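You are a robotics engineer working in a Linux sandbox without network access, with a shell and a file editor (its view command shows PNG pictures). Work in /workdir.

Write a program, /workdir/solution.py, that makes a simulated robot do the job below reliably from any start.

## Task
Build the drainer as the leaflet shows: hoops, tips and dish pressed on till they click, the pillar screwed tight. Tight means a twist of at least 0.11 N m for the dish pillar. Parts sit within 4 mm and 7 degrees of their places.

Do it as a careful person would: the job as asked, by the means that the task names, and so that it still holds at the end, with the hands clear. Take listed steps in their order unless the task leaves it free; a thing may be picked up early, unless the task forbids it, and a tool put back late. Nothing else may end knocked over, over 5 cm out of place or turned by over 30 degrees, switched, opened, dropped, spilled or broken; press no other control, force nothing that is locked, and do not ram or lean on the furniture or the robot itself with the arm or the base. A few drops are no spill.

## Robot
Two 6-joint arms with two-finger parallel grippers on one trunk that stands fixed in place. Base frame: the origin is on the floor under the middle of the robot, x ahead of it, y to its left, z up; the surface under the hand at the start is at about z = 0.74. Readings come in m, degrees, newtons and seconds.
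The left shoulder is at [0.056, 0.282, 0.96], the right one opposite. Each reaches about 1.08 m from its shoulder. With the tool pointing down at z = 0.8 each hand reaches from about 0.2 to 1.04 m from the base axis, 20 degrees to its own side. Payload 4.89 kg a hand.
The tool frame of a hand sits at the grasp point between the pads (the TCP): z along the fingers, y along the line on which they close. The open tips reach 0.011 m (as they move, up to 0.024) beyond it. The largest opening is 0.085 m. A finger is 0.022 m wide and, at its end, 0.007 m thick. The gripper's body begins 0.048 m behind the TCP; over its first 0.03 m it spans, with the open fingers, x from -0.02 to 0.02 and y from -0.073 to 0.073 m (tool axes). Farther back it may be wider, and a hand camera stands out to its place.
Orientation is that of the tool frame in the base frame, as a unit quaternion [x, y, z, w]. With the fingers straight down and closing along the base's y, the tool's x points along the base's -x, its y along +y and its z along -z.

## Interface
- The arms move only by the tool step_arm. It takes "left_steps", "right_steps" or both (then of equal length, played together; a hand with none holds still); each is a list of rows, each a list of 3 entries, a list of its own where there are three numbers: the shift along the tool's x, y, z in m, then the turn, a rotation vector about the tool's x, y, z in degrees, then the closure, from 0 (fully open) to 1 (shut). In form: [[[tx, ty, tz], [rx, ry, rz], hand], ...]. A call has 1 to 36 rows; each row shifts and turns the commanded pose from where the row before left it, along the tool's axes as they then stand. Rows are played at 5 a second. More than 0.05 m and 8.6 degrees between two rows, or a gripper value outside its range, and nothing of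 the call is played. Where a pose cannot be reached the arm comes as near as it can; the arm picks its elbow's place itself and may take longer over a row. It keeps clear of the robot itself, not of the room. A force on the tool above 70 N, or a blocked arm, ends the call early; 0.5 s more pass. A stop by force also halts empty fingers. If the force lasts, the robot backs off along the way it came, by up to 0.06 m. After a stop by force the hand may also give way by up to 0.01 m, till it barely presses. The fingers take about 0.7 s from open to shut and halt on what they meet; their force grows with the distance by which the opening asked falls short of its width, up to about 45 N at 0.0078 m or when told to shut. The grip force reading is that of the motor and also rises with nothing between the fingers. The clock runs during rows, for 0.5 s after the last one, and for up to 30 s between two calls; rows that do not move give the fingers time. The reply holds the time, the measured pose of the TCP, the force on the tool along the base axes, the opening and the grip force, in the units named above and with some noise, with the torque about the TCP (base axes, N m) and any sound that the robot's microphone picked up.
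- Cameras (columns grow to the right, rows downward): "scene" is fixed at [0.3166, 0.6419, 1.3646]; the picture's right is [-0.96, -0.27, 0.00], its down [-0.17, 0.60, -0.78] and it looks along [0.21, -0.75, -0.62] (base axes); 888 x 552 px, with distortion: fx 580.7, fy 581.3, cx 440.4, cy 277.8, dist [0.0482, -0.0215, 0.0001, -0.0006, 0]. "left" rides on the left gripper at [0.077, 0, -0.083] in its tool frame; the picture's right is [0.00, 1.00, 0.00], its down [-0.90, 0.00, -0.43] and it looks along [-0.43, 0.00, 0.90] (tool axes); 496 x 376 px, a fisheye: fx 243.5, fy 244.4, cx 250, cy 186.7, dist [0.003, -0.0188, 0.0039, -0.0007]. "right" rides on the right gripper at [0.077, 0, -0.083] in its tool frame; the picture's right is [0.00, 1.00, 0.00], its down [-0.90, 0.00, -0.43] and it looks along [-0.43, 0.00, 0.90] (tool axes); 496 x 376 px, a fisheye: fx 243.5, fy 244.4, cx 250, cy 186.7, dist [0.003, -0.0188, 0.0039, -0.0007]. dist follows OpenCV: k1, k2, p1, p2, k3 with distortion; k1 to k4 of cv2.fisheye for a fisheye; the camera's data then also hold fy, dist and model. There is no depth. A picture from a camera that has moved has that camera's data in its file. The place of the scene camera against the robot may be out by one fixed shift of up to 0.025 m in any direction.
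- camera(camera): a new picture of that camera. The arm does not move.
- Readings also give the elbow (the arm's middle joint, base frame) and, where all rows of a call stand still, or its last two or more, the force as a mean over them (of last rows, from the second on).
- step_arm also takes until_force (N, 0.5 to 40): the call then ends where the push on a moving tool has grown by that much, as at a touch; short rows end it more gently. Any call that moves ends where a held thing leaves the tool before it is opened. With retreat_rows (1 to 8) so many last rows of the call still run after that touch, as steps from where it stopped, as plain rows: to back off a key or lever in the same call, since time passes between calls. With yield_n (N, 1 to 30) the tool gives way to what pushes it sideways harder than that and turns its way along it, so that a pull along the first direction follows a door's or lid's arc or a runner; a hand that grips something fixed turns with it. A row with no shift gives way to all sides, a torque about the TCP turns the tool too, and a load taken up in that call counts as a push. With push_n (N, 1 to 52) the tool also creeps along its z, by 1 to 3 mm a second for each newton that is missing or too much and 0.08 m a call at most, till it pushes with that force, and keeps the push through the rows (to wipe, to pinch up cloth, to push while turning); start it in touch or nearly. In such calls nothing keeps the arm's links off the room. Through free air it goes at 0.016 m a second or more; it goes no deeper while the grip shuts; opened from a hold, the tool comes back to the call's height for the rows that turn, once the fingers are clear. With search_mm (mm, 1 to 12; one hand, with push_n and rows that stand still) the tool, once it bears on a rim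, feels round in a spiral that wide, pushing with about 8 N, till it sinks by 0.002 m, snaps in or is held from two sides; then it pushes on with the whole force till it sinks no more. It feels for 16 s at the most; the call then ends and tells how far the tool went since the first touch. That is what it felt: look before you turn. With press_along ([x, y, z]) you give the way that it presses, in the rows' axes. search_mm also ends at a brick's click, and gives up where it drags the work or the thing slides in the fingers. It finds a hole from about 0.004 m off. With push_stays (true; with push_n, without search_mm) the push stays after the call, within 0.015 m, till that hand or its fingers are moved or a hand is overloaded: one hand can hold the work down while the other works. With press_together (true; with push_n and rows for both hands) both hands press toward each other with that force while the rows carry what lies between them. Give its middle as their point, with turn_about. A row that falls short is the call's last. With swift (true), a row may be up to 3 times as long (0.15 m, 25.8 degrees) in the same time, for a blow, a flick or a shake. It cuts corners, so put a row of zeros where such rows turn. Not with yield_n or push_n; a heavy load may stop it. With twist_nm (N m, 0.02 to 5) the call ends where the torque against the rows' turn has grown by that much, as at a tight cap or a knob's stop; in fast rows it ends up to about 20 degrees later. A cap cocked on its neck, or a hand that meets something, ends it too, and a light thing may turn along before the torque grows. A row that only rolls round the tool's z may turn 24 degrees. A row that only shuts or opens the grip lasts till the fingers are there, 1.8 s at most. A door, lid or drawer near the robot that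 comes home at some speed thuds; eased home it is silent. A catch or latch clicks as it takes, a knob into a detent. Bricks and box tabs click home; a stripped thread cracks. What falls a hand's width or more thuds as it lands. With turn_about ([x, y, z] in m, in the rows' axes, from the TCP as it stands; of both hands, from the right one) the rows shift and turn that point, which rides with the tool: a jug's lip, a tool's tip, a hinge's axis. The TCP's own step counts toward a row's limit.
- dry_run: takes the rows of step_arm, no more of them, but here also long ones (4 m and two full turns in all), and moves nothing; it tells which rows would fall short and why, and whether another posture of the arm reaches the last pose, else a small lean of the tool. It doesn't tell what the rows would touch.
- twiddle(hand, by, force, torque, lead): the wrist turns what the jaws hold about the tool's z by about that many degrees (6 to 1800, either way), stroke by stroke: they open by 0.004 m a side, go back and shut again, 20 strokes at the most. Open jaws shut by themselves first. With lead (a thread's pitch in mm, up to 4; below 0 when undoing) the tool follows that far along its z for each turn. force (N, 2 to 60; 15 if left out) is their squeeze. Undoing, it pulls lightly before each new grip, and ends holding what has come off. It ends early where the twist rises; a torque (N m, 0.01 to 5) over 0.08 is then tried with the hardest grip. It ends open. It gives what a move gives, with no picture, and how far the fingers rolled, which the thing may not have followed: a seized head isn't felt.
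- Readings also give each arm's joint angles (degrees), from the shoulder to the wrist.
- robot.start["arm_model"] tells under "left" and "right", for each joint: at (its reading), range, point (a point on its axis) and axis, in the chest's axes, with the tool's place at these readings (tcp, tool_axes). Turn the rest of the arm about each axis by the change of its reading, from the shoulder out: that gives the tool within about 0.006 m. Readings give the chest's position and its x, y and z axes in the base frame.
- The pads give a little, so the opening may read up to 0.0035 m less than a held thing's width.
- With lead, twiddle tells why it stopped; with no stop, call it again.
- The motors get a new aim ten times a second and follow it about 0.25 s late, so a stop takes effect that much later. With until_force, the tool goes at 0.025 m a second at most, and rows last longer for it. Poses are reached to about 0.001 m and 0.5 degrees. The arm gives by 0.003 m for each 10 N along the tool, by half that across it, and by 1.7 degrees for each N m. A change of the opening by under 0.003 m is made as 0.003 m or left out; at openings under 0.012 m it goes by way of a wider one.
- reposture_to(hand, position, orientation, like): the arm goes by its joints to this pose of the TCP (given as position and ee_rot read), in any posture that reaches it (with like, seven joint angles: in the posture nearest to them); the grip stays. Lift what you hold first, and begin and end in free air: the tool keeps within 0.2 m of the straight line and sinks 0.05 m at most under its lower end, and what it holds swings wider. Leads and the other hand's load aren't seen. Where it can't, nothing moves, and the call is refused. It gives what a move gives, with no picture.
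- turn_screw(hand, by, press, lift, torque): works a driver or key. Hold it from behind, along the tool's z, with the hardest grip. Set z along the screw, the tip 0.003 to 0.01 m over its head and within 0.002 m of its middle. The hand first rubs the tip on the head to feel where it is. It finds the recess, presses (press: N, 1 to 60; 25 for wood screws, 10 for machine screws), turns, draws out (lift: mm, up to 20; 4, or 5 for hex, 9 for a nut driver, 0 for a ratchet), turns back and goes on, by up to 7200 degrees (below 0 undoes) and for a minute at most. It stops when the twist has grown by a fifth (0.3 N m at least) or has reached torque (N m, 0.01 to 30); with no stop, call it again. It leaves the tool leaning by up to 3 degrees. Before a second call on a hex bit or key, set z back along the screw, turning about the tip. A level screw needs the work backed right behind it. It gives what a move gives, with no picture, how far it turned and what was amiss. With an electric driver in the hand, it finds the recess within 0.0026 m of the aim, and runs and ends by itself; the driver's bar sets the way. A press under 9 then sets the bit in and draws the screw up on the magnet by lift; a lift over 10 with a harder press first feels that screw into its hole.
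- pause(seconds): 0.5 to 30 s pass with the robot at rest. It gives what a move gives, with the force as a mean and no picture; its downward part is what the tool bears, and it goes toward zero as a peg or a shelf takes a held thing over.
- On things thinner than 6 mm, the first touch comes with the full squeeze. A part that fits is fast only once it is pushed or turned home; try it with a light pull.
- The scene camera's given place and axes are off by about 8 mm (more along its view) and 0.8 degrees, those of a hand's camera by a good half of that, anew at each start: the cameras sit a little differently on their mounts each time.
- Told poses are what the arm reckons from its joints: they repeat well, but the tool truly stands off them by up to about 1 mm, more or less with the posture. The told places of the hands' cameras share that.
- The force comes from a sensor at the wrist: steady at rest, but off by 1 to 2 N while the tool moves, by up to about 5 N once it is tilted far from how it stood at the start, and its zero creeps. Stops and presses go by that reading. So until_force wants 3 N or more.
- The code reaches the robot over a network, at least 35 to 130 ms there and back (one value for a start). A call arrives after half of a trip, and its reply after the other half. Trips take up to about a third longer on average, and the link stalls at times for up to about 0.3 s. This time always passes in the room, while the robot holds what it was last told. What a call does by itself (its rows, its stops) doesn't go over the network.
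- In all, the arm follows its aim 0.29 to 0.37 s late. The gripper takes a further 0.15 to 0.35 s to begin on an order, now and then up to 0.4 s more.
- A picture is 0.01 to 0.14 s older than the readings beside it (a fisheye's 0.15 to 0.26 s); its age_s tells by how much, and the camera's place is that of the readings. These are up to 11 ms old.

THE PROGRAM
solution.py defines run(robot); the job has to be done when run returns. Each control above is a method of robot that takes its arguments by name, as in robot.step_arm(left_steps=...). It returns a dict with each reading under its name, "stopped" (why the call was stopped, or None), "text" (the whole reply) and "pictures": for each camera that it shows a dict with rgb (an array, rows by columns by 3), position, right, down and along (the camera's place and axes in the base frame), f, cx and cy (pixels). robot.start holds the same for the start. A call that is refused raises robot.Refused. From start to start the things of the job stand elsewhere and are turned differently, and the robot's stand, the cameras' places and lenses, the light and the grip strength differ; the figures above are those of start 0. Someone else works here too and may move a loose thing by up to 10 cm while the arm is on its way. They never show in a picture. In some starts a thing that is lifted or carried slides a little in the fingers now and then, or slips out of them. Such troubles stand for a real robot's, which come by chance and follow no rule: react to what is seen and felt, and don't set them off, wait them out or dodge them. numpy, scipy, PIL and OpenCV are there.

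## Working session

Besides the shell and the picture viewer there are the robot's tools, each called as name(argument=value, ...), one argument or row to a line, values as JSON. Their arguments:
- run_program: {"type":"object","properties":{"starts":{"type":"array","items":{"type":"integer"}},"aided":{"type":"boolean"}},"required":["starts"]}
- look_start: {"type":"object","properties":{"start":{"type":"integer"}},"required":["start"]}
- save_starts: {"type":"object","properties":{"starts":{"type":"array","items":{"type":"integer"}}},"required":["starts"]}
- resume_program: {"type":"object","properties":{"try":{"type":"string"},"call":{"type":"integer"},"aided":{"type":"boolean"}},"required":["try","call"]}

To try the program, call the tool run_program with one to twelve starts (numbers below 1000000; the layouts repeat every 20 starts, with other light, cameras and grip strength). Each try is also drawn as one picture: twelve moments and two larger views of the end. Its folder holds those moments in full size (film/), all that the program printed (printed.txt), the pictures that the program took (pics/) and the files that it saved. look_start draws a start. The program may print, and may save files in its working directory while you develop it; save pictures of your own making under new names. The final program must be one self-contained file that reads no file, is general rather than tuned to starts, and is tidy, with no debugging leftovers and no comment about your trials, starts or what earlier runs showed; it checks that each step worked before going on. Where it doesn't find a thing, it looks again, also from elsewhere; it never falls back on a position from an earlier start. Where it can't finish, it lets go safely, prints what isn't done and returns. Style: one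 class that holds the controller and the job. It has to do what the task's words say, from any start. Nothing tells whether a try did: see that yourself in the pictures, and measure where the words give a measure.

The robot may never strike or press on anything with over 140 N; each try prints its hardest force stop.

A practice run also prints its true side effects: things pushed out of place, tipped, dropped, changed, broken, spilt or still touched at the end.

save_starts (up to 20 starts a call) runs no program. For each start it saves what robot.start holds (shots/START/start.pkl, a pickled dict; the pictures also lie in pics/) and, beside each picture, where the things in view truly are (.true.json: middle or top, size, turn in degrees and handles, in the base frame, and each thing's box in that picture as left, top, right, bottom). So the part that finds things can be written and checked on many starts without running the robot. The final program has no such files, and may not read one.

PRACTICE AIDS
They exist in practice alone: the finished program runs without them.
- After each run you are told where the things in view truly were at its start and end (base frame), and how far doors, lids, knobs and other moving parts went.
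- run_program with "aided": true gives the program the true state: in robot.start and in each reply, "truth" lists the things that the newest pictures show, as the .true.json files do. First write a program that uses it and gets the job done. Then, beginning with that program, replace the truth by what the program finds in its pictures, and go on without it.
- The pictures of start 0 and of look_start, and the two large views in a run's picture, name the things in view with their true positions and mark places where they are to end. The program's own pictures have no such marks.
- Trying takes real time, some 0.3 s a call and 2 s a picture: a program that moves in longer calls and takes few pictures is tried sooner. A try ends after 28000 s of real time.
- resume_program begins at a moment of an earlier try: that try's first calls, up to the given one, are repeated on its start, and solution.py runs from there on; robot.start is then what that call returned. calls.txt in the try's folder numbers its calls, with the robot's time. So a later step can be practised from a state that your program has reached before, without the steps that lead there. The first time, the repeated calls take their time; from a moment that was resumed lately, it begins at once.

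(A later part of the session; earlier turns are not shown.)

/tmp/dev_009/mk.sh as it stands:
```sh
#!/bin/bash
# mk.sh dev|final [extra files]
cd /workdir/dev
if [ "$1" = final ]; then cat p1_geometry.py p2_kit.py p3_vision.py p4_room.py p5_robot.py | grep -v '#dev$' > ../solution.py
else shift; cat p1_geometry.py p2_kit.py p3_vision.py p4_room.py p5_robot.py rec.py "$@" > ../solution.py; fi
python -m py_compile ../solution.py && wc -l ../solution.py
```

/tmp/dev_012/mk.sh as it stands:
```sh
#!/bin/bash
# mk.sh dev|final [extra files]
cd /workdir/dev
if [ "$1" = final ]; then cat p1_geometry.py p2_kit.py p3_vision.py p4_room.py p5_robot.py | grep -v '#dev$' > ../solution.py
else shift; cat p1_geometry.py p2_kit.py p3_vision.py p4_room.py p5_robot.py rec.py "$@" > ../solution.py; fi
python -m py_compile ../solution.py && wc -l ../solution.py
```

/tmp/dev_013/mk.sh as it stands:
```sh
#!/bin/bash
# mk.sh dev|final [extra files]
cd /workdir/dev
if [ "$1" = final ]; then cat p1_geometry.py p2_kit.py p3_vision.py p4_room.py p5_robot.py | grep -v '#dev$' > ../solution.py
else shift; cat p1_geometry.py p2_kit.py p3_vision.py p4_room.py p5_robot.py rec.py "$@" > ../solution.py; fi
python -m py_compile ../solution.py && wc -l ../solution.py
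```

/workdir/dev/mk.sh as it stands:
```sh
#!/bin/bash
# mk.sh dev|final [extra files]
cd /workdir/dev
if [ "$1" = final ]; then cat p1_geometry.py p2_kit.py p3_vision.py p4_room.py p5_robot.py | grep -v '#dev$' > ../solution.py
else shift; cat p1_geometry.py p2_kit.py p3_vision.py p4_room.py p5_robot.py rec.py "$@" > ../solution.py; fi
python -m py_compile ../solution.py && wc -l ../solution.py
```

```bash
cd /workdir/dev; sed -n 1,340p p5_robot.py
```

```text
# ---------------------------------------------------------------- the robot and its job

SIDE = {"left": 1, "right": -1}
SURVEY = [(-0.19, 0.40, 0), (0.02, 0.44, 0), (0.08, 0.30, -90), (0.08, 0.10, 90), (-0.19, 0.12, 0)]
SEARCH = [(ahead, aside) for ahead in (-0.17, 0.1) for aside in (-0.3, -0.1, 0.1, 0.3)]
ABOVE_PARTS = TABLE + 0.105
CLICKING = ("hoop", "dish", "tip")
TIGHT = 0.16
BEYOND_DOUBT = 0.68
MISHAPS_PER_STEP = 12


class Builder:
    """Drives the two arms through the steps of the leaflet."""

    def __init__(self, robot):
        self.robot, self.pose, self.reading, self.clicked = robot, {}, None, False
        self.take_reading(robot.start)
        self.arms = {hand: measure_arm(robot.start, hand) for hand in HANDS}
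        self.cameras = {hand: Record(place=inverse(self.pose[hand]) @ told_pose(robot.start["pictures"][hand]),
                                     mount=np.eye(4), neutral=0.0) for hand in HANDS}
        self.closure, self.hand = dict.fromkeys(HANDS, 0.0), "left"
        self.tray = Record(kind="tray", shape=TRAY, pose=None)
        self.parts, self.doubts, self.misses, self.ground, self.held = [], [], [], None, None
        self.sites = self.list_sites()

    def list_sites(self):
        """The places to fill, in the leaflet's order.

        A part meets its host at the height entry over its seat, and has found its way in below the height within."""
        tray = Record(part=self.tray)

        def site(kind, host, at, height, entry, within):
            return Record(kind=kind, host=host, pose=shift(*np.multiply([*at, height], MM)),
                          entry=entry * MM, within=within * MM, part=None)

        hoops = [site("hoop", tray, at, TRAY_FLOOR, 6, 3.3) for at in SLOTS[::-1]]
        cup, pillar = site("cup", tray, CUP_SEAT, TRAY_FLOOR, 10, 3), site("pillar", tray, STUD, TRAY_FLOOR, 12.4, 8.5)
        pegs = [site("peg", tray, at, TRAY_FLOOR, 16, 3) for at in PINS[::-1]]
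        return [*hoops, cup, site("divider", cup, (0, 0), 3.5, 76, 3.5), pillar, site("dish", pillar, (0, 0), 54, 10.5, 4),
                *pegs, *[site("tip", peg, (0, 0), 84.5, 10, 4.5) for peg in pegs]]

    # ------------------------------------------------------------ moving

    def take_reading(self, reply):
        self.reading = reply
        self.clicked |= any(sound in str(reply.get("heard")) for sound in ("snap", "click"))
        for hand in HANDS:
            self.pose[hand] = shift(*reply[hand + "_position"])
            self.pose[hand][:3, :3] = Rotation.from_quat(reply[hand + "_ee_rot"]).as_matrix()

    @property
    def tool(self):
        """The pose of the hand in use."""
        return self.pose[self.hand]

    @property
    def opening(self):
        return self.reading[self.hand + "_gripper_width"]

    def still(self, count):
        return [[[0, 0, 0], [0, 0, 0], self.closure[self.hand]]] * count

    def rows(self, stops, stride):
        """Rows that lead through these poses, with a halt at each."""
        arm, pose, rows = self.arms[self.hand], self.tool, []
        for stop in stops:
            angle = 8 * gap(pose, between(arm, pose, stop, [1 / 8])[0])[1]
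            count = int(max(gap(pose, stop)[0] / stride, angle / 8)) + 1
            for following in between(arm, pose, stop, np.arange(1, count + 1) / count):
                step, pose = inverse(pose) @ following, following
                rows.append([step[:3, 3].tolist(), rotation_vector(step).tolist(), self.closure[self.hand]])
            rows += self.still(1)
        return rows

    def play(self, rows, **options):
        """Plays the rows; returns why they were stopped, if they were."""
        for first in range(0, len(rows), 36):
            self.take_reading(self.robot.step_arm(**{self.hand + "_steps": rows[first:first + 36]}, **options))
            stopped = self.reading["stopped"]
            if self.held and ("left the tool" in str(stopped) or self.opening < max(self.held.way.width - 0.006, 0.001)):
                held, self.held = self.held, None
                self.forget(held.part)
                raise RuntimeError(f"the {held.part.kind} slipped out of the fingers")
            if stopped:
                return stopped
        return None

    def move(self, *stops, within=0.002):
        """Moves through free air, and makes sure that the hand is there."""
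        for attempt in range(3):
            stopped = self.play(self.rows(stops[-1:] if attempt else stops, 0.03 if self.held else 0.045) + self.still(1))
            if stopped:
                raise RuntimeError(f"the {self.hand} arm was stopped: {stopped}")
            distance, angle = gap(self.tool, stops[-1])
            if distance < within and angle < 0.5 + 400 * within:
                return
            print("   move off", round(distance / MM, 2), round(angle, 2))  #dev
        if distance > 0.004 or angle > 2:
            raise RuntimeError(f"the {self.hand} arm falls short of its aim")

    def headroom(self, land, pose, opening):
        """The least height at which the hand, in this pose and with what it holds, clears the terrain."""
        points = np.vstack([apply(pose, hand_at(opening).points), wrist_points(self.arms[self.hand], pose)])
        if self.held:
            points = np.vstack([points, apply(pose @ self.held.pose, self.held.part.shape.edges[:, :3])])
        return pose[2, 3] + max(depths(land, points)[-1] + 0.02, -1 if self.held else ABOVE_PARTS - points[:, 2].min())

    def travel(self, goal, opening=None):
        """Goes up, across and down to a pose, high enough to clear everything."""
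        arm, start, height = self.arms[self.hand], self.tool, max(self.tool[2, 3], goal[2, 3])
        if self.ground:
            land, widest = self.terrain(self.held and self.held.part), max(self.opening, opening or 0)
            way = between(arm, start, goal, np.linspace(0, 1, 40))
            height = min(max(self.headroom(land, pose, widest) for pose in way), 1.05)
        up, down = ([drawn_in(arm, at_height(pose, height))] * int(height - pose[2, 3] > 0.002) for pose in (start, goal))
        if opening is not None:
            if up:
                self.move(up.pop(), within=0.01)
            self.closure[self.hand] = 1 - min(opening, FULLY_OPEN) / FULLY_OPEN
        self.move(*up, *down, goal, within=0.004)

    def feel(self, stops, force):
        """Moves slowly through the poses; tells whether a push of this force ended it. It leaves no load on the hand."""
        if self.play(self.rows(stops, 0.005 if force < 10 else 0.003), until_force=force):
            return True
        lag = (self.tool - stops[-1])[:3, 3]
        if np.linalg.norm(lag) > 0.0015:
            self.play(self.rows([shift(*lag) @ self.tool], 0.01))
        return False

    def push(self, force):
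        """Pushes straight down with a force."""
        return self.feel([shift(z=-0.006 - 0.0005 * force) @ self.tool], force)

    def grip(self, opening):
        self.closure[self.hand] = float(np.clip(1 - opening / FULLY_OPEN, 0, 1))
        self.play(self.still(1))

    def parked(self, hand):
        return gap(self.pose[hand], self.parking(hand))[0] < 0.02

    def parking(self, hand):
        return pointing_down(0.40, SIDE[hand] * 0.58, 1.05)

    def use(self, hand):
        """Takes the other hand out of the way."""
        self.hand = HANDS[hand == "left"]
        if not self.parked(self.hand):
            self.travel(self.parking(self.hand), FULLY_OPEN)
        self.hand = hand

    # ------------------------------------------------------------ looking

    def view_of(self, hand, reply):
        return make_view(reply["pictures"][hand], self.cameras[hand], self.pose[hand], self.reading[hand + "_gripper_width"])

    def look(self):
        view = self.view_of(self.hand, self.robot.camera(camera=self.hand))
        self.pose[self.hand] = view.tool
        return view

    def look_from(self, hand, poses):
        """Views from those of the poses that this hand reaches, or from higher up where things are in the way."""
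        self.use(hand)
        views, land = [], self.ground and self.terrain()
        for pose in poses:
            if land:
                pose = at_height(pose, max(pose[2, 3], min(self.headroom(land, pose, FULLY_OPEN), 1.05)))
            if strain(self.arms[hand], shift(z=-0.1) @ pose) < np.inf:
                self.travel(pose, FULLY_OPEN)
                views.append(self.look())
        return views

    def look_round(self, place):
        """Views of a place on the table from five sides."""
        hand = self.hand if abs(place[1]) < 0.15 else HANDS[int(place[1] < 0)]
        ahead = heading(place - self.arms[hand].base[:2])
        way = np.copysign(1, ahead - yaw_of(self.pose[hand]))
        return self.look_from(hand, [shift(*place, 0.93) @ turn(z=ahead + way * yaw) @ pointing_down(-0.04, 0, 0)
                                     for yaw in (-136, -68, 0, 68, 136)])

    def things(self, *without):
        return [(thing.shape, thing.pose) for thing in [self.tray, *self.parts]
                if not any(thing is other for other in without)]

    def terrain(self, *without):
        return terrain(self.ground, self.things(*without))

    def forget(self, part):
        self.parts = [other for other in self.parts if other is not part]

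    def missing(self):
        counts = {kind: spec.count - sum(part.kind == kind for part in self.parts) for kind, spec in KINDS.items()}
        return {kind: count for kind, count in counts.items() if count}

    def set_up(self):
        """Finds the tray, calibrates the cameras on it, and looks over the table."""
        found = find_tray([self.view_of(hand, self.robot.start) for hand in HANDS])
        print("tray", found and (found.pose[:3, 3].round(3), round(found.quality, 2)))  #dev
        views = []
        for hand in HANDS[::-1]:
            if not found or found.quality < 0.45:
                found = find_tray(self.look_from(hand, [pointing_down(0.45, y, 1.05) for y in (-0.1, 0, 0.1)]))
            if not found or found.quality < 0.2:
                raise RuntimeError("the tray is not to be seen")
            x, y, side = *found.pose[:2, 3], SIDE[hand]
            wide = self.look_from(hand, [pointing_down(x + ahead, y + side * aside, 1.02, side * yaw)
                                         for ahead, aside, yaw in SURVEY])
            near = self.look_from(hand, [pointing_down(x - 0.03, y, 0.90, side * yaw) for yaw in (110, 55, 0, -55, -110)])
            self.move(pointing_down(x - 0.09, y + side * 0.1, 1.05), within=0.01)
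            result = calibrate(levelled(found.pose), near + wide[-1:])
            print("calibrated", hand, (result.mount[:3, 3] / MM).round(1), result.tray[:3, 3].round(4), round(result.quality, 2))  #dev
            if result.quality < 0.4:
                raise RuntimeError("the tray is not seen well enough")
            camera, self.tray.pose = self.cameras[hand], result.tray
            camera.mount, camera.neutral = result.mount, neutral_warmth(result.tray, near)
            for view in wide + near:
                view.pose, view.neutral = view.told @ camera.mount, camera.neutral
            views += wide + near[2:3]
        middle = self.tray.pose[:2, 3]
        self.discover(views, middle + (-0.31, -0.42), middle + (0.33, 0.52))
        self.map_ground(views)
        if self.missing():
            self.search(middle)
            self.map_ground(views)

    def map_ground(self, views):
        low, places = self.tray.pose[:2, 3] - (0.27, 0.55), np.array([pose[:2, 3] for _, pose in self.things()])
        self.ground = Record(low=low - CELL, heights=fixtures(views, low, low + (0.69, 1.2), self.things()),
                             used=(places.min(0), places.max(0)))

    def add(self, find):
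        self.parts.append(Record(kind=find.kind, shape=KINDS[find.kind].shape, pose=find.pose, site=None,
                                 sure=bool(self.ground), fetched=False))
        print("  part", find.kind, find.pose[:3, 3].round(3), round(find.quality, 2), "tilt", round(np.degrees(np.arccos(find.pose[2, 2].clip(-1, 1)))))  #dev

    def discover(self, views, low, high):
        """Adds the missing parts that the views show between two corners of the table; returns the doubtful finds."""
        doubtful = []
        for find in identify(views, self.missing(), low, high, self.things(), self.ground):
            if standing(find.pose) or find.quality > BEYOND_DOUBT:
                self.add(find)
            else:
                doubtful.append(find)
                print("  doubtful", find.kind, find.pose[:3, 3].round(3), round(find.quality, 2), "tilt", round(np.degrees(np.arccos(find.pose[2, 2].clip(-1, 1)))))  #dev
        return doubtful

    def look_again(self, place):
        """Finds out anew how the tray and the loose parts lie round a place; returns the doubtful finds."""
        views = self.look_round(place)
        if np.linalg.norm(self.tray.pose[:2, 3] - place) < 0.25 and not self.track_tray(views):
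            found = find_tray(views, [(part.shape, inverse(self.tray.pose) @ part.pose) for part in self.parts if part.site])
            if found and found.quality > 0.4:
                self.put_tray(found.pose)
                self.track_tray(views)
        for part in [part for part in self.parts if not part.site]:
            distance = np.linalg.norm(part.pose[:2, 3] - place)
            part.sure = distance < 0.2
            if distance < 0.1 and not standing(part.pose):
                self.forget(part)
            elif distance < 0.2 and not self.confirm(part, best_views(views, part.shape, part.pose, 4)):
                self.forget(part)
        return self.discover(views, place - 0.2, place + 0.2)

    def search(self, place):
        """Looks round a place, and then farther and farther from it, till no part is missing.

        A doubtful find gets a closer look, and is believed only if nothing better turns up."""
        spots = [place, *sorted(self.tray.pose[:2, 3] + SEARCH, key=lambda other: np.linalg.norm(other - place))]
        doubtful = []
        for done, spot in enumerate(spots, 1):
            print("search", spot.round(3), self.missing())  #dev
            for find in self.look_again(spot):
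                doubtful.append(find)
                middle = apply(find.pose, KINDS[find.kind].shape.middle)[:2]
                if np.linalg.norm(spots[:done + 1] - middle, axis=1).min() > 0.07 and len(spots) < 2 * len(SEARCH):
                    spots.insert(done, middle)
            if not self.missing():
                return
        for find in sorted(doubtful, key=lambda find: -find.quality):
            if find.kind in self.missing() and not any(overlap(find, part) for part in self.parts):
                self.add(find)
        if self.missing():
            raise LookupError("not to be found: " + ", ".join(self.missing()))

    def confirm(self, part, views):
        """Refines where a loose part rests; tells whether it is there."""
        found = fit(part.shape, part.pose, views, freedom(part.kind, part.pose, 0.004), others=self.things(part),
                    colours=WHOLE if self.on_tray(part) else COLOURS)
        print("   confirm", part.kind, round(found.quality, 2), round(found.seen), ((found.pose - part.pose)[:3, 3] / MM).round(1))  #dev
        if found.quality > KINDS[part.kind].convincing:
            part.pose = found.pose
        return found.quality > KINDS[part.kind].convincing

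    def load(self):
        """What the hand holds, as a list of (shape, pose) pairs."""
        return [(self.held.part.shape, self.tool @ self.held.pose)] if self.held else []

    def put_tray(self, pose):
        change = levelled(pose) @ inverse(self.tray.pose)
        for thing in [self.tray] + [part for part in self.parts if part.site]:
            thing.pose = change @ thing.pose

    def track_tray(self, views):
        """Refines the tray's pose, and so that of the parts on it; tells whether the tray is there."""
        others = self.things(self.tray, self.held and self.held.part) + self.load()
        found = fit(TRAY, self.tray.pose, views, [0.003, 0.003, 0.001, 0.15, 0.15, 1], others=others)
        print("   tray", round(found.quality, 2), round(found.seen), found.seen and (found.step * ([1000] * 3 + [1] * 3)).round(2))  #dev
        if found.quality > 0.4:
            self.put_tray(found.pose)
        return found.quality > 0.4

    # ------------------------------------------------------------ planning

    def plan(self, part, ways, goals, hands=HANDS):
        """The hand, the grasp and the goal that leave the most room; its cost is infinite if no hand reaches."""
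        land, best, starts, known = self.terrain(part), Record(part=part, cost=np.inf), [], {}
        for way in ways if goals else ():
            tool, put = part.pose @ way.pose, goals[0] @ way.pose
            if put[2, 2] < -0.3 and lowest(put, way.width) > TABLE + FINGER_GAP:
                cost = way.cost + slant(put) + (0 if self.held else crowding(land, tool, way))
                cost += 3 * sum((np.abs(tool - miss) < (0.3, 0.3, 0.3, 0.008)).all() for miss in self.misses)
                starts += [(cost + arm_cost(land, self.arms[hand], tool) + 0.3 * self.parked(hand)
                            + abs(posture(self.arms[hand], tool).yaw) / 500, hand, way)
                           for hand in hands if cost < np.inf]
        for first, hand, way in sorted(starts, key=lambda start: start[0])[:48]:
            arm, start = self.arms[hand], part.pose @ way.pose
            for goal in goals if first < best.cost else ():
                end = goal @ way.pose
                key = hand, way.opening, end.round(4).tobytes()
                if key not in known:
                    known[key] = putting(land, arm, end, way) - slant(end), posture(arm, end).yaw
                total = (first + known[key][0] + np.linalg.norm((end - start)[:2, 3])
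                         + abs(known[key][1] - posture(arm, start).yaw) / 400)
                if total < best.cost:
                    best = Record(part=part, hand=hand, way=way, goal=goal, cost=total)
        return best
```

```bash
cd /workdir/dev; sed -n 341,660p p5_robot.py
```

```text
    def free_places(self, part, attitude):
        """Poses on the table with room all round, the nearer ones first."""
        land = self.terrain(part)
        room = ndimage.distance_transform_edt(land.heights[..., 0] <= TABLE)[::10, ::10] * GROUND
        places = land.low + np.moveaxis(np.indices(room.shape), 0, -1) * 10 * GROUND
        low, high = self.ground.used
        room *= ((places > low + 0.02) & (places < high - 0.02)).all(-1)
        merit = np.minimum(room, 0.09) - 0.05 * np.linalg.norm(places - part.pose[:2, 3], axis=-1)
        spots = []
        for k in np.argsort(-merit, axis=None)[:np.count_nonzero(room > 0.03)]:
            place = places.reshape(-1, 2)[k]
            if len(spots) < 8 and all(np.linalg.norm(place - spot) > 0.045 for spot in spots):
                spots.append(place)
        poses = [shift(*spot, TABLE) @ turn(z=yaw) @ attitude for spot in spots for yaw in range(0, 360, 30)]
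        return [pose for pose in poses if depths(land, apply(pose, skin(part.shape)))[3] < 0]

    def plan_to_lay(self, part, ways, attitude):
        """How to lay a part where it is easy to stand up; total counts the cost of that as well."""
        land, lying = self.terrain(part), Record(kind=part.kind, shape=part.shape, pose=shift(z=TABLE) @ attitude)
        leaning = [way for way in pinches(lying) if lowest(attitude @ way.pose, way.width) > FINGER_GAP
                   and lowest(way.pose, way.width) > FINGER_GAP]
        leaning = sorted(leaning, key=lambda way: way.cost + slant(way.pose) + slant(attitude @ way.pose))[:6]

        def hardship(goal):
            return min((way.cost + slant(way.pose) + putting(land, arm, goal @ way.pose, way)
                        for arm in self.arms.values() for way in leaning), default=np.inf)

        plan = self.plan(part, ways, sorted(self.free_places(part, attitude), key=hardship)[:16])
        plan.total = plan.cost + hardship(plan.goal) + 1 if plan.cost < np.inf else np.inf
        print("   aside", round(plan.cost, 1), round(plan.total, 1))  #dev
        return plan

    def plan_to_stand(self, part):
        """How to stand a part on a free place, or else how to lay it where there is room for that."""
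        ways = pinches(part)
        if part.pose[2, 2] > 0.5:
            ways += [way for lean in (0, -25, 25) for way in grasps(part.kind, lean)]
        direct = self.plan(part, ways, self.free_places(part, np.eye(4)))
        if direct.cost < 5:
            return direct
        print("   direct", round(direct.cost, 1))  #dev
        aside = min((self.plan_to_lay(part, ways, attitude) for attitude in lying_down(part)), key=lambda plan: plan.total)
        return aside if aside.total < direct.cost else direct

    # ------------------------------------------------------------ handling

    def approach(self, plan, height):
        """The pose over this height from which the hand goes along its fingers to the planned grasp."""
        return drawn_in(self.arms[plan.hand], backed(plan.part.pose @ plan.way.pose, plan.way.opening, height))

    def pick(self, plan):
        part, way = plan.part, plan.way
        print("pick", part.kind, plan.hand, part.pose[:3, 3].round(3), "yaw", round(yaw_of(part.pose @ way.pose)), "to", round(yaw_of(plan.goal @ way.pose)), "lean", round(np.degrees(np.arccos(-(part.pose @ way.pose)[2, 2].clip(-1, 1)))), round(np.degrees(np.arccos(-(plan.goal @ way.pose)[2, 2].clip(-1, 1)))), "w", round(way.width / MM), round(way.opening / MM), round(way.slack / MM, 1), "cost", round(plan.cost, 1), "t", self.reading["time_s"])  #dev
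        self.use(plan.hand)
        self.travel(self.approach(plan, max(top_of(part) + 0.012, ABOVE_PARTS)), way.opening)
        sure, part.sure = part.sure, False
        if not self.confirm(part, [self.look()]) and not sure:
            raise RuntimeError(f"the {part.kind} is not where it was")
        grasp = part.pose @ way.pose
        above = self.approach(plan, max(top_of(part) + 0.012, ABOVE_PARTS * (leans(grasp) or self.on_tray(part))))
        if gap(self.tool, above)[0] > 0.012 or np.linalg.norm((self.tool - above)[:2, 3]) > 0.0015:
            self.move(above)
        if self.feel([grasp], 6) and (self.tool - grasp)[2, 3] > way.slack:
            self.misses.append(grasp)
            raise RuntimeError(f"the fingers met something beside the {part.kind}")
        self.grip(way.width - 0.009)
        if not max(way.width - 0.005, 0.001) < self.opening < way.width + 0.003:
            print("   opening", self.opening)  #dev
            self.misses.append(grasp)
            self.grip(way.opening)
            raise RuntimeError(f"the fingers missed the {part.kind}")
        view = self.look()
        found = fit(part.shape, inverse(view.tool) @ part.pose, [view], [0.0015, 0.001, 0.0005, 0.3, 0.3, 1.0],
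                    others=self.things(part), frames=[view.tool])
        print("   held", round(found.quality, 2), round(found.seen), found.seen and (found.step * ([1000] * 3 + [1] * 3)).round(1), self.opening, ((self.tool - grasp)[:3, 3] / MM).round(1))  #dev
        self.held = Record(part=part, way=way, pose=found.pose, view=view)

    def lift_out(self):
        """Lifts the held part gently from where it lies, in case it is caught."""
        for way in (UP, -self.tool[:3, 2]):
            if not self.feel([drawn_in(self.arms[self.hand], shift(*0.04 * way) @ self.tool)], 7):
                return
        kind = self.held.part.kind
        self.let_go()
        raise RuntimeError(f"the {kind} is caught")

    def carry(self, goal):
        """Takes the held part to a pose, and looks there whether it has slid in the fingers."""
        held = self.held
        self.travel(goal @ inverse(held.pose))
        view = self.look()
        if slide(held.part.shape, held.pose, held.view, view).any(): print("   SLID", slide(held.part.shape, held.pose, held.view, view) / MM)  #dev
        held.pose, held.view = shift(*slide(held.part.shape, held.pose, held.view, view)) @ held.pose, view
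        return view

    def let_go(self):
        held, self.held = self.held, None
        held.part.pose = self.tool @ held.pose
        self.grip(held.way.opening)
        self.move(backed(self.tool, held.way.opening, top_of(held.part) + 0.012), within=0.003)

    def set_down(self, goal):
        part = self.held.part
        self.carry(shift(z=0.016) @ goal)
        self.feel([shift(z=-0.005) @ goal @ inverse(self.held.pose)], 3)
        print("   put", ((self.tool @ self.held.pose - goal)[:3, 3] / MM).round(1))  #dev
        self.let_go()
        part.pose = shift(*(part.pose - goal)[:2, 3]) @ goal

    def seat(self, site, pose):
        """The pose of a part that is home at a site, turned as near to this pose as it fits."""
        seat, symmetry = site.host.part.pose @ site.pose, KINDS[site.kind].symmetry or 1
        return seat @ turn(z=symmetry * round(heading((inverse(seat) @ pose)[:3, 0]) / symmetry))

    def at_site(self, part, site):
        """Whether a part has found its way into a site."""
        seat = self.seat(site, part.pose)
        off = (part.pose - seat)[:3, 3]
        return np.linalg.norm(off[:2]) < 0.0025 and off[2] < site.within and gap(part.pose, seat)[1] < 6

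    def bring(self, site, goal):
        """Carries the held part over its site and lowers it in."""
        part, host = self.held.part, site.host.part
        view = self.carry(shift(z=site.entry + 0.016) @ goal)
        if not self.track_tray([view]):
            raise RuntimeError("the tray is not where it was")
        if host.kind in ("cup", "peg"):
            found = fit(host.shape, host.pose, [view], [0.0005, 0.0005, 0, 0, 0, 1.0 * (host.kind == "cup")],
                        ((4, 2.5), (2, 2)), self.things(host, part) + self.load())
            print("   host", round(found.quality, 2), round(found.seen), found.seen and (found.step * ([1000] * 3 + [1] * 3)).round(2))  #dev
            host.pose = found.pose
        home = self.seat(site, goal) @ inverse(self.held.pose)

        def height():
            if getattr(self, "told", 0) != self.robot.n: self.told = self.robot.n; print("   height", ((self.tool - home)[:3, 3] / MM).round(1), self.reading[self.hand + "_force"], self.clicked)  #dev
            return (self.tool - home)[2, 3]

        self.move(shift(z=site.entry + 0.009) @ home, within=0.0012)
        self.feel([shift(z=-0.003) @ home], 5)
        within = site.within + max(height() - site.entry, 0)
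        if height() > within:
            self.feel([shift(z=-0.008) @ home], 11)
        if height() > within and not self.clicked:
            self.play(self.still(5), push_n=10, search_mm=3)
        if height() > within and not self.clicked:
            raise RuntimeError(f"the {part.kind} does not go in")

    def touch_top(self, part):
        """Sets the shut fingers on a part's middle; returns how far over the part's foot they meet it."""
        self.grip(0)
        top = shift(*part.pose[:3, 3]) @ pointing_down(0, 0, finger_reach(0), yaw_of(self.tool))
        self.move(shift(z=KINDS[part.kind].height + 0.012) @ top, within=0.0015)
        self.feel([top], 4)
        print("   touched", part.kind, round((self.tool - top)[2, 3] / MM, 1))  #dev
        return (self.tool - top)[2, 3]

    def fasten(self, site):
        """Presses or screws the held part home as its kind asks, and lets go of it."""
        part = self.held.part
        if site.kind in CLICKING and not self.clicked:
            self.push(24)
            print("   pushed", self.clicked, self.reading[self.hand + "_force"])  #dev
        if site.kind == "pillar":
            self.screw()
        self.let_go()
        part.pose, clear = self.seat(site, part.pose), self.tool[2, 3] + 0.01
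        if site.kind == "pillar" or site.kind in CLICKING and not self.clicked:
            proud = self.touch_top(part) - KINDS[site.kind].height
            for force in (32, 52):
                if site.kind in CLICKING and not self.clicked:
                    self.play(self.still(8), push_n=force)
                    print("   pressed", force, self.clicked, round((self.tool[2, 3] - finger_reach(0) - part.pose[2, 3]) / MM, 1))  #dev
            self.move(at_height(self.tool, clear), within=0.003)
            if site.kind == "pillar" and abs(proud) > 0.003:
                raise RuntimeError("the pillar is not down on the tray")

    def shows_home(self, part, site, views):
        """Whether the views show a part at its site."""
        self.track_tray(views)
        found = fit(part.shape, self.seat(site, part.pose), views, [0.0005, 0.0005, 0.002, 0.5, 0.5, 0.5],
                    others=self.things(part))
        print("   seated", round(found.quality, 2), round(found.seen), found.seen and (found.step * ([1000] * 3 + [1] * 3)).round(2))  #dev
        return found.quality > (0.45 if site.kind in CLICKING else 0.25)

    def screw(self):
        """Turns the pillar on till the twist shows that it is tight."""
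        for _ in range(4):
            self.take_reading(self.robot.twiddle(hand=self.hand, by=1200, force=25, torque=TIGHT, lead=1.6))
            if "twist" in str(self.reading["stopped"]):
                return
        self.let_go()
        raise RuntimeError("the pillar does not get tight")

    # ------------------------------------------------------------ the job

    def empty_sites(self):
        return [site for site in self.sites if not site.part]

    def on_tray(self, part):
        points = apply(inverse(self.tray.pose) @ part.pose, part.shape.corners)
        return (np.abs(points[:, :2]) < TRAY.corners[:, :2].max(0)).all(1).any()

    def fill(self, site, plan, landed=False):
        """Puts a part in at a site, unless it has landed there already, fastens it and checks it."""
        part = plan.part
        self.pick(plan)
        if not landed:
            self.clicked = False
            self.bring(site, plan.goal)
        self.fasten(site)
        if site.kind in CLICKING and not self.clicked:
            if not landed:
                raise RuntimeError(f"the {site.kind} did not click")
            print(f"A {site.kind} is pressed down with the full force, but no click was heard.")
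        if not (site.kind == "pillar" or self.shows_home(part, site, [self.look()])
                or self.shows_home(part, site, self.look_round(part.pose[:2, 3]))):
            raise RuntimeError(f"the {site.kind} is not to be seen at its place")
        part.pose, part.site, site.part, self.clicked = self.seat(site, part.pose), site, part, False

    def rearrange(self, plan):
        """Takes a part to a free place on the table."""
        self.pick(plan)
        self.lift_out()
        self.set_down(plan.goal)
        plan.part.fetched = upright(plan.goal)
        if not upright(plan.goal):
            self.search(plan.goal[:2, 3])

    def next_step(self):
        """Fills the next site, or gets a part ready for it."""
        sites = self.empty_sites()
        site, kind, loose = sites[0], sites[0].kind, [part for part in self.parts if not part.site]
        for other, part in product(sites, loose):
            if other.kind == part.kind == kind and self.at_site(part, other):
                plan = self.plan(part, grasps(kind), [part.pose])
                if plan.cost < np.inf:
                    return self.fill(other, plan, landed=True)
        strays = [part for part in loose if self.on_tray(part) or part.kind == kind and not standing(part.pose)]
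        aside = cheapest(map(self.plan_to_stand, strays))
        if aside.cost < BLOCKED:
            return self.rearrange(aside)
        ready = [part for part in loose if part.kind == kind and standing(part.pose)]
        goals = [site.host.part.pose @ site.pose @ turn(z=yaw) for yaw in range(0, 360, KINDS[kind].symmetry or 15)]
        direct = cheapest(self.plan(part, grasps(kind), goals) for part in ready)
        if direct.cost >= BLOCKED:
            aside = cheapest([aside, *[self.plan_to_stand(part) for part in ready if not part.fetched]])
        if min(aside.cost, direct.cost) == np.inf:
            self.doubts += [part.pose[:2, 3] for part in loose if part.kind == kind]
            raise RuntimeError(f"no hand can get at a {kind}")
        return self.rearrange(aside) if aside.cost < direct.cost else self.fill(site, direct)

    def free_hand(self):
        """Draws the hand back from where it is, and stands what it holds on the table."""
        if not self.held:
            self.play(self.rows([drawn_in(self.arms[self.hand], backed(self.tool, self.opening, ABOVE_PARTS))], 0.03))
            return
        part = self.held.part
        self.move(shift(z=0.03) @ self.tool, within=0.004)
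        part.pose = self.tool @ self.held.pose
        way = Record(**{**vars(self.held.way), "pose": inverse(self.held.pose)})
        plan = cheapest(self.plan(part, [way], self.free_places(part, attitude), [self.hand])
                        for attitude in (np.eye(4), *lying_down(part)))
        if plan.cost < np.inf:
            self.set_down(plan.goal)
        else:
            self.feel([at_height(self.tool, TABLE)], 4)
            self.let_go()

    def work(self):
        """Clears up after any mishap, and then goes on with the leaflet to its end."""
        if not self.ground:
            self.set_up()
        if self.doubts:
            self.checkpoint()  #dev
            self.free_hand()
        while self.doubts:
            self.search(self.doubts[-1])
            self.doubts.pop()
        while self.empty_sites():
            self.checkpoint()  #dev
            self.next_step()

    def attempt(self, action, *arguments):
        """Tells whether an action went through; if not, the place of the hand is noted for another look."""
        try:
            action(*arguments)
            return True
        except (RuntimeError, ValueError, self.robot.Refused) as mishap:
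            print("Mishap:", mishap)
            if isinstance(mishap, ValueError): print(_tb.format_exc())  #dev
            self.give_up(mishap)  #dev
            place = apply(self.tool, [0, 0, 0.03])[:2]
            if self.ground and all(np.linalg.norm(place - doubt) > 0.08 for doubt in self.doubts):
                self.doubts.append(place)
            return False

    def build(self):
        """Does the job, and takes the hands clear of it however that ends."""
        mishaps = []
        try:
            while not self.attempt(self.work) and mishaps.count(len(self.empty_sites())) < MISHAPS_PER_STEP:
                mishaps.append(len(self.empty_sites()))
        except LookupError as loss:
            print("Giving up:", loss)
            print(_tb.format_exc())  #dev
        self.checkpoint()  #dev
        if self.doubts:
            self.attempt(self.free_hand)
        for hand in HANDS:
            self.attempt(self.use, hand)
        undone = [site.kind for site in self.empty_sites()]
        print("Not done: " + ", ".join(undone) if undone else "The drainer is built.")


def run(robot):
    Builder(robot).build()
```

```bash
cd /workdir/dev; cat rec.py; echo -----; cat inj2.py; echo -----; cat tools.py; echo ----; cat t18.py; echo ----; cat t23.py; echo; cat sub.py
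```

```text
import pickle as _pickle, time as _time, builtins as _b, traceback as _tb, os as _os, glob as _glob
np.set_printoptions(suppress=True, linewidth=200)
_out = open('log.txt', 'w')
def print(*a, **k): _b.print(*a, file=_out, flush=True)
class _Rec:
    def __init__(s, r):
        s.r = r; s.start = r.start; s.Refused = r.Refused; s.n = 0; s.f = open('log.pkl', 'wb')
        _pickle.dump(r.start, s.f)
    def __getattr__(s, name):
        def f(**kw):
            try:
                out = getattr(s.r, name)(**kw)
            except s.r.Refused as e:
                print('      REFUSED', name, e); raise
            s.n += 1
            keep = {k: v for k, v in out.items() if k != 'pictures'}
            keep['pictures'] = {c: {k: (v if k != 'rgb' else cv2.imencode('.png', v)[1]) for k, v in p.items()} for c, p in out.get('pictures', {}).items()}
            _pickle.dump((name, kw, keep), s.f); s.f.flush()
            ex = [l for l in out['text'].split('\n') if not l.startswith(('left_', 'right_', 'left joints', 'right joints', 'chest', 'time_s', 'taken'))]
            ex = [l[:90] for l in ex if 'as much as was asked' not in l]
            if ex or name == 'twiddle':
                print('      #%d' % s.n, name, {k: v for k, v in kw.items() if 'steps' not in k}, out.get('time_s'), ex)
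            return out
        return f
class _P(_pickle.Pickler):
    def persistent_id(s, o):
        if o is TRAY: return 'tray'
        if isinstance(o, Record) and hasattr(o, 'solids'): return [k for k in SHAPES if SHAPES[k] is o][0]
class _U(_pickle.Unpickler):
    def persistent_load(s, k): return TRAY if k == 'tray' else SHAPES[k]
def _checkpoint(self):
    n = self.robot.n
    with open('state_%d.pkl' % n, 'wb') as f: _P(f).dump({k: v for k, v in self.__dict__.items() if k != 'robot'})
    print('== checkpoint', n)
Builder.checkpoint = _checkpoint
def _give_up(self, mishap):
    _b.print(self.robot.n, str(mishap)[:60])
    self.n_mishaps = getattr(self, 'n_mishaps', 0) + 1
    if self.n_mishaps == getattr(Builder, "most", 9) + 1: raise LookupError('too many mishaps')
Builder.give_up = _give_up
_search = Builder.search
def _skip(self, place):
    try: _search(self, place)
    except LookupError as e:
        _b.print(self.robot.n, e); print('SKIP', e)
        for kind, n in self.missing().items():
            KINDS[kind].count -= n
            gone = [s for s in self.sites if s.kind == kind and not s.part][-(6 if kind == 'hoop' else n):]
            self.sites = [s for s in self.sites if not any(s is g or s.host is g for g in gone)]
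Builder.search = _skip
def run(robot):
    r = _Rec(robot); t = _time.time(); c = _time.process_time()
    try:
        if robot.start['time_s'] > 0:
            b = Builder.__new__(Builder)
            for path in open('/workdir/dev/resume.txt').read().split():
                d = _U(open(path, 'rb')).load()
                if abs(d['reading']['time_s'] - robot.start['time_s']) < 3 and np.allclose(d['reading']['left_position'] + d['reading']['right_position'], robot.start['left_position'] + robot.start['right_position'], atol=0.004):
                    b.__dict__.update(d); r.n = int(path.split('_')[-1][:-4]); print('resumed', path); break
            b.robot = r; b.take_reading(robot.start)
            if '_patch' in globals(): _patch(b)
        else:
            b = Builder(r)
        b.build()
    except Exception:
        print(_tb.format_exc()); _b.print(_tb.format_exc()[-200:])
    _b.print('END', ''.join(s.kind[0] for s in b.sites if s.part), 'mishaps', getattr(b, 'n_mishaps', 0))
    _b.print('real %.0f s, cpu %.0f s, calls %d, %d MB' % (_time.time() - t, _time.process_time() - c, r.n, __import__('resource').getrusage(0).ru_maxrss // 1024))
-----


# test harness: lets go of parts on the way, to practise the recovery
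Builder.most = 40
_play, _bring, _next, _attempt = Builder.play, Builder.bring, Builder.next_step, Builder.attempt
CHANCE = dict(hoop=0.17, cup=0.8, divider=0.8, pillar=0.5, dish=0.9, peg=0.3, tip=0.3)
SEARCH[:] = [(0.0, -0.25), (0.0, 0.25), (-0.1, 0.0)]
def _bring2(self, site, goal):
    if not hasattr(self, 'rng'): self.rng = np.random.default_rng(int(abs(self.tray.pose[0, 3]) * 1e6))
    self.inject = not getattr(site, 'dropped', False) and self.rng.random() < CHANCE[site.kind]
    site.dropped = True
    _bring(self, site, goal)
def _play2(self, rows, **options):
    if getattr(self, 'inject', False) and self.held:
        self.inject = False; wide = float(np.clip(1 - (self.held.way.width + 0.014) / FULLY_OPEN, 0, 1))
        k = int(self.rng.uniform(2, len(rows) - 4)); rows = [list(r) for r in rows[:min(k + 4, 36)]]
        for r in rows[k:]: r[2] = wide
        self.take_reading(self.robot.step_arm(**{self.hand + '_steps': rows})); self.closure[self.hand] = wide
        held, self.held = self.held, None; self.forget(held.part)
        raise RuntimeError('test drop ' + held.part.kind)
    return _play(self, rows, **options)
def _next2(self):
    site = self.empty_sites()[0]; site.tries = getattr(site, 'tries', 0) + 1
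    if site.tries > 8:
        _b.print(self.robot.n, 'SKIP', site.kind); print('SKIP', site.kind)
        self.sites = [s for s in self.sites if s is not site and s.host is not site]; return
    _next(self)
Builder.bring, Builder.play, Builder.next_step = _bring2, _play2, _next2
-----
import os,pickle,sys,glob,json,time
from scipy.spatial import cKDTree
for _f in ('p1_geometry','p2_kit','p3_vision','p4_room','p5_robot'):
    try: exec(open(f'/workdir/dev/{_f}.py').read())
    except FileNotFoundError: pass
def nominal():
    T=shift(0.077,0,-0.083); a=np.radians(25.4)
    T[:3,:3]=np.array([[0,1,0],[-np.cos(a),0,-np.sin(a)],[-np.sin(a),0,np.cos(a)]]).T
    return T
def overlay(lines,place,scale=4,pad=12,size=None,bare=False):
    out=[]
    for l in lines:
        px=place(l)
        if len(px)==0: continue
        lo=np.maximum(px.min(0)-pad,0).astype(int); hi=np.minimum(px.max(0)+pad,(495,375)).astype(int)
        im=np.clip(getattr(l.view,'rgb',l.view.image[...,:3]),0,255).astype(np.uint8)[lo[1]:hi[1],lo[0]:hi[0]]
        s=scale if size is None else size/max(im.shape[:2])
        im=cv2.resize(im,None,fx=s,fy=s,interpolation=cv2.INTER_CUBIC)
        ok=(np.abs(l.offset)<1.3)&(l.clear>.3) if hasattr(l,'offset') else np.ones(len(px),bool)
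        if not bare:
          for p,o in zip(px,ok):
            q=((p-lo+.5)*s-.5)*16
            cv2.circle(im,tuple(int(a) for a in q),18,(0,255,0) if o else (255,0,0),-1,cv2.LINE_AA,4)
        out.append(im[::-1,::-1])
    return out
def sheet(ims,name,width=1500):
    rows=[];row=[];w=0
    for m in ims:
        if w+m.shape[1]>width and row: rows.append(row);row=[];w=0
        row.append(m);w+=m.shape[1]
    rows.append(row)
    W=max(sum(m.shape[1] for m in r) for r in rows)
    out=np.zeros((sum(max(m.shape[0] for m in r) for r in rows),W,3),np.uint8);y=0
    for r in rows:
        x=0
        for m in r: out[y:y+m.shape[0],x:x+m.shape[1]]=m;x+=m.shape[1]
        y+=max(m.shape[0] for m in r)
    cv2.imwrite(name,out[:,:,::-1])
def load3():
    S=pickle.load(open('/workdir/runs/003_start0/shots.pkl','rb'))
    V=[]
    for s in S:
        v=make_view(s); v.tool=v.told@inverse(nominal()); v.rgb=s['rgb']; v.cam=s['cam']; V.append(v)
        if v.cam=='right': v.pose=v.told@mount_of([.00376,.00407,.0019,-.33,.35,.28])
    return V
def mount_of(x): return shift(*x[:3])@turn(*x[3:6])
def measure(build,dims,pose,views,posespread,dimspread=1.0,rounds=((8,5),(4,2.5),(2.5,2),(2,2)),cams=None,others=()):
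    """fit dims (dict) + pose (+ camera mounts) ; points move with dims via nearest-solid corner interpolation"""
    keys=list(dims); pose=pose.copy()
    for reaches in rounds:
        body=build(dims)
        lines=[contour(v,body,pose,others) for v in views]
        lines=[l for l in lines if len(l.points)]
        # derivative of every edge point wrt each dim: barycentric on own solid's corner pair
        tree=cKDTree(body.edges[:,:3]); own=np.concatenate([[i]*len(s.edges) for i,s in enumerate(body.solids)])
        D=[]
        for k in keys:
            d2=dict(dims); d2[k]+=0.01
            D.append([(np.asarray(p[0],float)*MM-s.corners)/0.01 for p,s in zip(build(d2,True),body.solids)])
        for l in lines:
            idx=tree.query(l.points)[1]; l.D=np.zeros((len(idx),3,len(keys)))
            for n,i in enumerate(idx):
                s=body.solids[own[i]]; e=body.edges[i]; rel=s.corners-e[:3]; t=rel@e[3:6]
                on=np.linalg.norm(rel-t[:,None]*e[3:6],axis=1)<1e-7
                a=np.flatnonzero(on&(t<=0)); b=np.flatnonzero(on&(t>0))
                if not len(a) or not len(b): continue
                a=a[0];b=b[0];w=-t[a]/(t[b]-t[a])
                for j in range(len(keys)): l.D[n,:,j]=D[j][own[i]][a]*(1-w)+D[j][own[i]][b]*w
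        nk=len(keys); names=list(cams or {})
        def place(l,x):
            P=apply(nudged(pose,x[:6]),l.points+l.D@x[6:6+nk])+x[l.j:l.j+3]
            if cams:
                j=6+nk+6*names.index(l.view.cam)
                return project(l.view,P,l.view.told@mount_of(x[j:j+6]))
            return project(l.view,P)
        x0=np.r_[np.zeros(6+nk),*[cams[n] for n in names]]
        sp=np.r_[posespread,[dimspread]*nk,*[[.005]*3+[.5]*3 for n in names]]
        for n,l in enumerate(lines): l.j=len(x0)+3*n
        x0=np.r_[x0,np.zeros(3*len(lines))]; sp=np.r_[sp,[.0002]*3*len(lines)]
        x,C=adjust(lines,place,x0,sp,reaches)
        ag=agreement(lines); off=np.concatenate([l.offset[(l.clear>.5)] for l in lines])
        show=lambda l,x=x,pose0=pose: project(l.view,apply(pose,l.points+l.D@x[6:6+nk])+x[l.j:l.j+3])
        pose=nudged(pose,x[:6])
        for j,k in enumerate(keys): dims[k]+=x[6+j]
        for j,n in enumerate(names):
            cams[n]=x[6+nk+6*j:12+nk+6*j]
            for v in views:
                if v.cam==n: v.pose=v.told@mount_of(cams[n])
    print('agree %.2f mad %.2f'%(ag,np.median(np.abs(off))),'pose',pose[:3,3].round(4),rotation_vector(pose).round(2),{k:round(float(v),2) for k,v in dims.items()})
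    return pose,lines,show
def load_log(d):
    f=open(d+'/log.pkl','rb'); start=pickle.load(f); log=[]
    if isinstance(start,tuple): start,log=start
    else:
        try:
            while True: log.append(pickle.load(f))
        except EOFError: pass
    for n,k,r in log:
        if isinstance(r,dict):
            for p in r['pictures'].values(): p['rgb']=cv2.imdecode(p['rgb'],1)
    return start,log
def truth(i):
    d={}
    for c in ['scene','left','right']:
        for t in json.load(open(f'/workdir/shots/{i%20}/pics/000_{c}.true.json'))['things']: d[(t['name'],tuple(t['centre']))]=t
    nm={'cup peg':'peg','chopstick cup':'cup','cup divider':'divider','plate hoop':'hoop','peg tip':'tip'}
    return [(nm[k[0]],np.array(k[1][:2]),t['yaw']+90) for k,t in d.items()]
def survey_views(i):
    start,log=load_log(f'/workdir/runs/004_start{i}'); V=[]
    for n,k,r in log:
        if n=='camera':
            p=r['pictures'][k['camera']]; v=make_view(p,Record(mount=np.eye(4),place=nominal(),neutral=0.),told_pose(p)@inverse(nominal()),FULLY_OPEN); v.rgb=p['rgb']; v.cam=v.hand=k['camera']; V.append(v)
    return V
def first_call(d):
    for l in open(d+'/log.txt' if os.path.exists(d+'/log.txt') else d+'/printed.txt'):
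        if l.startswith('resumed'): return int(l.strip().split('_')[-1][:-4])
    return 0
class _U(pickle.Unpickler):
    def persistent_load(s, k): return TRAY if k == 'tray' else SHAPES[k]
def states(d): return sorted(int(p.split('_')[-1][:-4]) for p in glob.glob(d+'/state_*.pkl'))
def load_state(d,n):
    n=max([m for m in states(d) if m<=n] or states(d)[:1]); b=Builder.__new__(Builder); b.__dict__.update(_U(open(d+f'/state_{n}.pkl','rb')).load()); b.n=n
    b.misses=getattr(b,'misses',[])
    for p in b.parts: p.fetched=getattr(p,'fetched',False)
    return b
def log_views(d,b,lo=0,hi=10**6):
    start,log=load_log(d); last=start; V=[]
    for n,(nm,k,r) in enumerate(log,1+first_call(d)):
        if nm!='camera': last=r if 'time_s' in r else last; continue
        if not lo<=n<=hi or k['camera']=='scene': continue
        h=k['camera']; p=r['pictures'][h]; v=make_view(p,b.cameras[h],shift(*last[h+'_position']),last[h+'_gripper_width']); v.rgb=p['rgb']; v.hand=v.cam=h; v.n=n; V.append(v)
    return V
----
# finder on real ring pictures: t18.py run:first:last ...
exec(open('/workdir/dev/tools.py').read())
np.set_printoptions(suppress=True,precision=3,linewidth=200)
ims=[]
for a in sys.argv[1:]:
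    r,n,m=a.split(':'); n=int(n); m=int(m)
    d='/workdir/runs/'+r; b=load_state(d,n); V=log_views(d,b,n,m)[-5:]; t=time.time(); print(r,[v.n for v in V],b.missing())
    b.look_round=lambda p:V; old=list(b.parts); b.look_again(b.doubts[-1]); print('%.1f s'%(time.time()-t))
    for p in b.parts:
        if not any(p is q for q in old):
            f=fit(p.shape,p.pose,V,[1e-5]*6,((2,),),b.things(p),colours=WHOLE); ims+=overlay(f.lines,lambda l:project(l.view,apply(f.pose,l.points)),size=250)
if ims: sheet(ims,'/workdir/v/s.png',1250)
----
# crops round a place in the views of calls a..b: t23.py run:a:b:x:y:z:radius_mm ...
exec(open('/workdir/dev/tools.py').read())
ims=[]
for a in sys.argv[1:]:
    r,n,m,x,y,z,rad=a.split(':'); d='/workdir/runs/'+r; b=load_state(d,int(n)); P=np.array([x,y,z],float)
    for v in log_views(d,b,int(n),int(m))[-5:]:
        c=project(v,P); h=float(rad)*MM/np.linalg.norm(P-v.pose[:3,3])*v.focus[0]; s=125/h
        ims.append(cv2.warpAffine(v.rgb,np.array([[-s,0,125+s*c[0]],[0,-s,125+s*c[1]]]),(250,250),flags=cv2.INTER_CUBIC))
    while len(ims)%5: ims.append(np.zeros((250,250,3),np.uint8))
sheet(ims,'/workdir/v/s.png',1250)

def sub(f,a,b):
    s=open('/workdir/dev/'+f).read(); assert s.count(a)==1,(f,a,s.count(a)); open('/workdir/dev/'+f,'w').write(s.replace(a,b))
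def span(f,a,b,new):
    s=open('/workdir/dev/'+f).read(); i=s.index(a); j=s.index(b,i); open('/workdir/dev/'+f,'w').write(s[:i]+new+s[j:])
```

```bash
cd /workdir; dev/mk.sh final; mkdir -p /tmp/dev_pre14 && cp dev/p*.py /tmp/dev_pre14/; for s in 81 83 84; do echo == $s; grep -n "part tip\|does not go in\|test drop tip\|checkpoint" runs/013_start$s/log.txt | grep -B1 -A3 "drop tip" | head -30; done
```

```text
1678 ../solution.py
== 81
429:== checkpoint 654
434:Mishap: test drop tip
435:== checkpoint 662
438:  part tip [0.683 0.236 0.749] 0.93 tilt 90
439:== checkpoint 673
== 83
287:== checkpoint 467
292:Mishap: test drop tip
293:== checkpoint 475
297:  part tip [ 0.509 -0.155  0.74 ] 0.94 tilt 0
298:== checkpoint 486
--
343:== checkpoint 555
348:Mishap: test drop tip
349:== checkpoint 563
355:  part tip [0.654 0.223 0.742] 0.9 tilt 17
356:== checkpoint 574
== 84
320:== checkpoint 455
325:Mishap: test drop tip
326:== checkpoint 462
335:  part tip [ 0.56  -0.087  0.756] 0.83 tilt 87
336:== checkpoint 473
349:== checkpoint 487
356:Mishap: test drop tip
357:== checkpoint 495
363:  part tip [ 0.441 -0.1    0.749] 0.94 tilt 91
364:  part tip [ 0.561 -0.084  0.758] 0.73 tilt 105
--
482:== checkpoint 657
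488:Mishap: test drop tip
489:== checkpoint 665
498:  part tip [ 0.524 -0.167  0.749] 0.88 tilt 88
499:== checkpoint 676
```

```bash
cd /workdir; cat dev/calls.py; cat dev/show.py; grep -n "test drop tip" runs/013_start*/log.txt; cat dev/t17.py | head -40
```

```text
exec(open('/workdir/dev/tools.py').read())
np.set_printoptions(suppress=True,linewidth=200)
d='/workdir/'+sys.argv[1]; start,log=load_log(d); a,b=map(int,sys.argv[2:4]); first=first_call(d)
def tool(r,h):
    T=shift(*r[h+'_position']); T[:3,:3]=Rotation.from_quat(r[h+'_ee_rot']).as_matrix(); return T
last=start
for n,(nm,k,r) in enumerate(log,1+first):
    if nm=='camera': 
        if a<=n<=b: print(n,'cam')
        continue
    if a<=n<=b:
        h=k.get('hand') or ('left' if 'left_steps' in k else 'right'); A=tool(last,h); M=A.copy(); c=0
        for t,w,c in k.get(h+'_steps',[]): M=M@shift(*t)@turn(*w)
        T=tool(r,h)
        print(n,h[0],len(k.get(h+'_steps',[])),{x:y for x,y in k.items() if 'steps' not in x},'dt %.1f'%(r['time_s']-last['time_s']),'cmd',((M-A)[:3,3]*1e3).round(1),'got',((T-A)[:3,3]*1e3).round(1),rotation_vector(T@inverse(M)).round(1),'F',r[h+'_force'],'T',r[h+'_wrist_torque'],'w %.1f'%(r[h+'_gripper_width']*1e3),r[h+'_grip_force'],(r['stopped'] or '')[15:50])
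    last=r
# show.py rundir call[:x0,y0,x1,y1] ... -> v/s.png  (pictures of the given calls, turned upright)
exec(open('/workdir/dev/tools.py').read())
ims=[]
for a in sys.argv[1:]:
    if a.startswith('runs'): start,log=load_log('/workdir/'+a); first=first_call('/workdir/'+a); continue
    n,_,box=a.partition(':'); n=int(n)-first
    while log[n-1][0]!='camera': n-=1
    im=list(log[n-1][2]['pictures'].values())[0]['rgb'][::-1,::-1]
    if box:
        x0,y0,x1,y1=map(int,box.split(',')); im=cv2.resize(im[y0:y1,x0:x1],None,fx=372/(y1-y0),fy=372/(y1-y0),interpolation=cv2.INTER_CUBIC)
    im=im.copy(); cv2.putText(im,str(n+first),(4,20),0,.6,(255,255,0),2); ims.append(im)
sheet(ims,'/workdir/v/s.png',1500)
runs/013_start80/log.txt:484:Mishap: test drop tip
runs/013_start80/log.txt:565:Mishap: test drop tip
runs/013_start81/log.txt:434:Mishap: test drop tip
runs/013_start83/log.txt:292:Mishap: test drop tip
runs/013_start83/log.txt:348:Mishap: test drop tip
runs/013_start84/log.txt:325:Mishap: test drop tip
runs/013_start84/log.txt:356:Mishap: test drop tip
runs/013_start84/log.txt:488:Mishap: test drop tip
runs/013_start90/log.txt:401:Mishap: test drop tip
runs/013_start91/log.txt:428:Mishap: test drop tip
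# offline coverage of recovery plans on simulated drops
exec(open('/workdir/dev/drops.py').read().split("if __name__")[0])
from collections import Counter
cases=pickle.load(open('/workdir/dev/drops.pkl','rb'))
_p=print
def desc(p):
    if p.cost==np.inf: return 'inf'
    T=p.part.pose@p.way.pose; G=p.goal@p.way.pose
    return '%s %.1f %s w%.0f/%.0f L%d>%d wc%.1f'%(p.hand[0],p.cost,'U' if upright(p.goal) else 'lay',p.way.width*1e3,p.way.opening*1e3,np.degrees(np.arccos(-T[2,2].clip(-1,1))),np.degrees(np.arccos(-G[2,2].clip(-1,1))),p.way.cost)
def case(i):
    d,n,res=cases[i]; b=load_state(d,n)
    for k,T in res: b.parts[k].pose=levelled(T) if T[2,2]>.999 and abs(T[2,3]-TABLE)<.002 else T
    return b,b.parts[res[0][0]]
if __name__=='__main__':
  print=lambda *a,**k:0
  for i in eval(sys.argv[1]):
    b,part=case(i); lab=label(b,part.pose); t=time.time(); out=[]
    if lab=='table-up': continue
    for k in range(3):
        p=b.plan_to_stand(part); out.append(desc(p))
        if p.cost==np.inf or upright(p.goal): break
        part.pose=p.goal
    _p(i,lab,'%.0fs'%(time.time()-t),' | '.join(out),flush=True)
```

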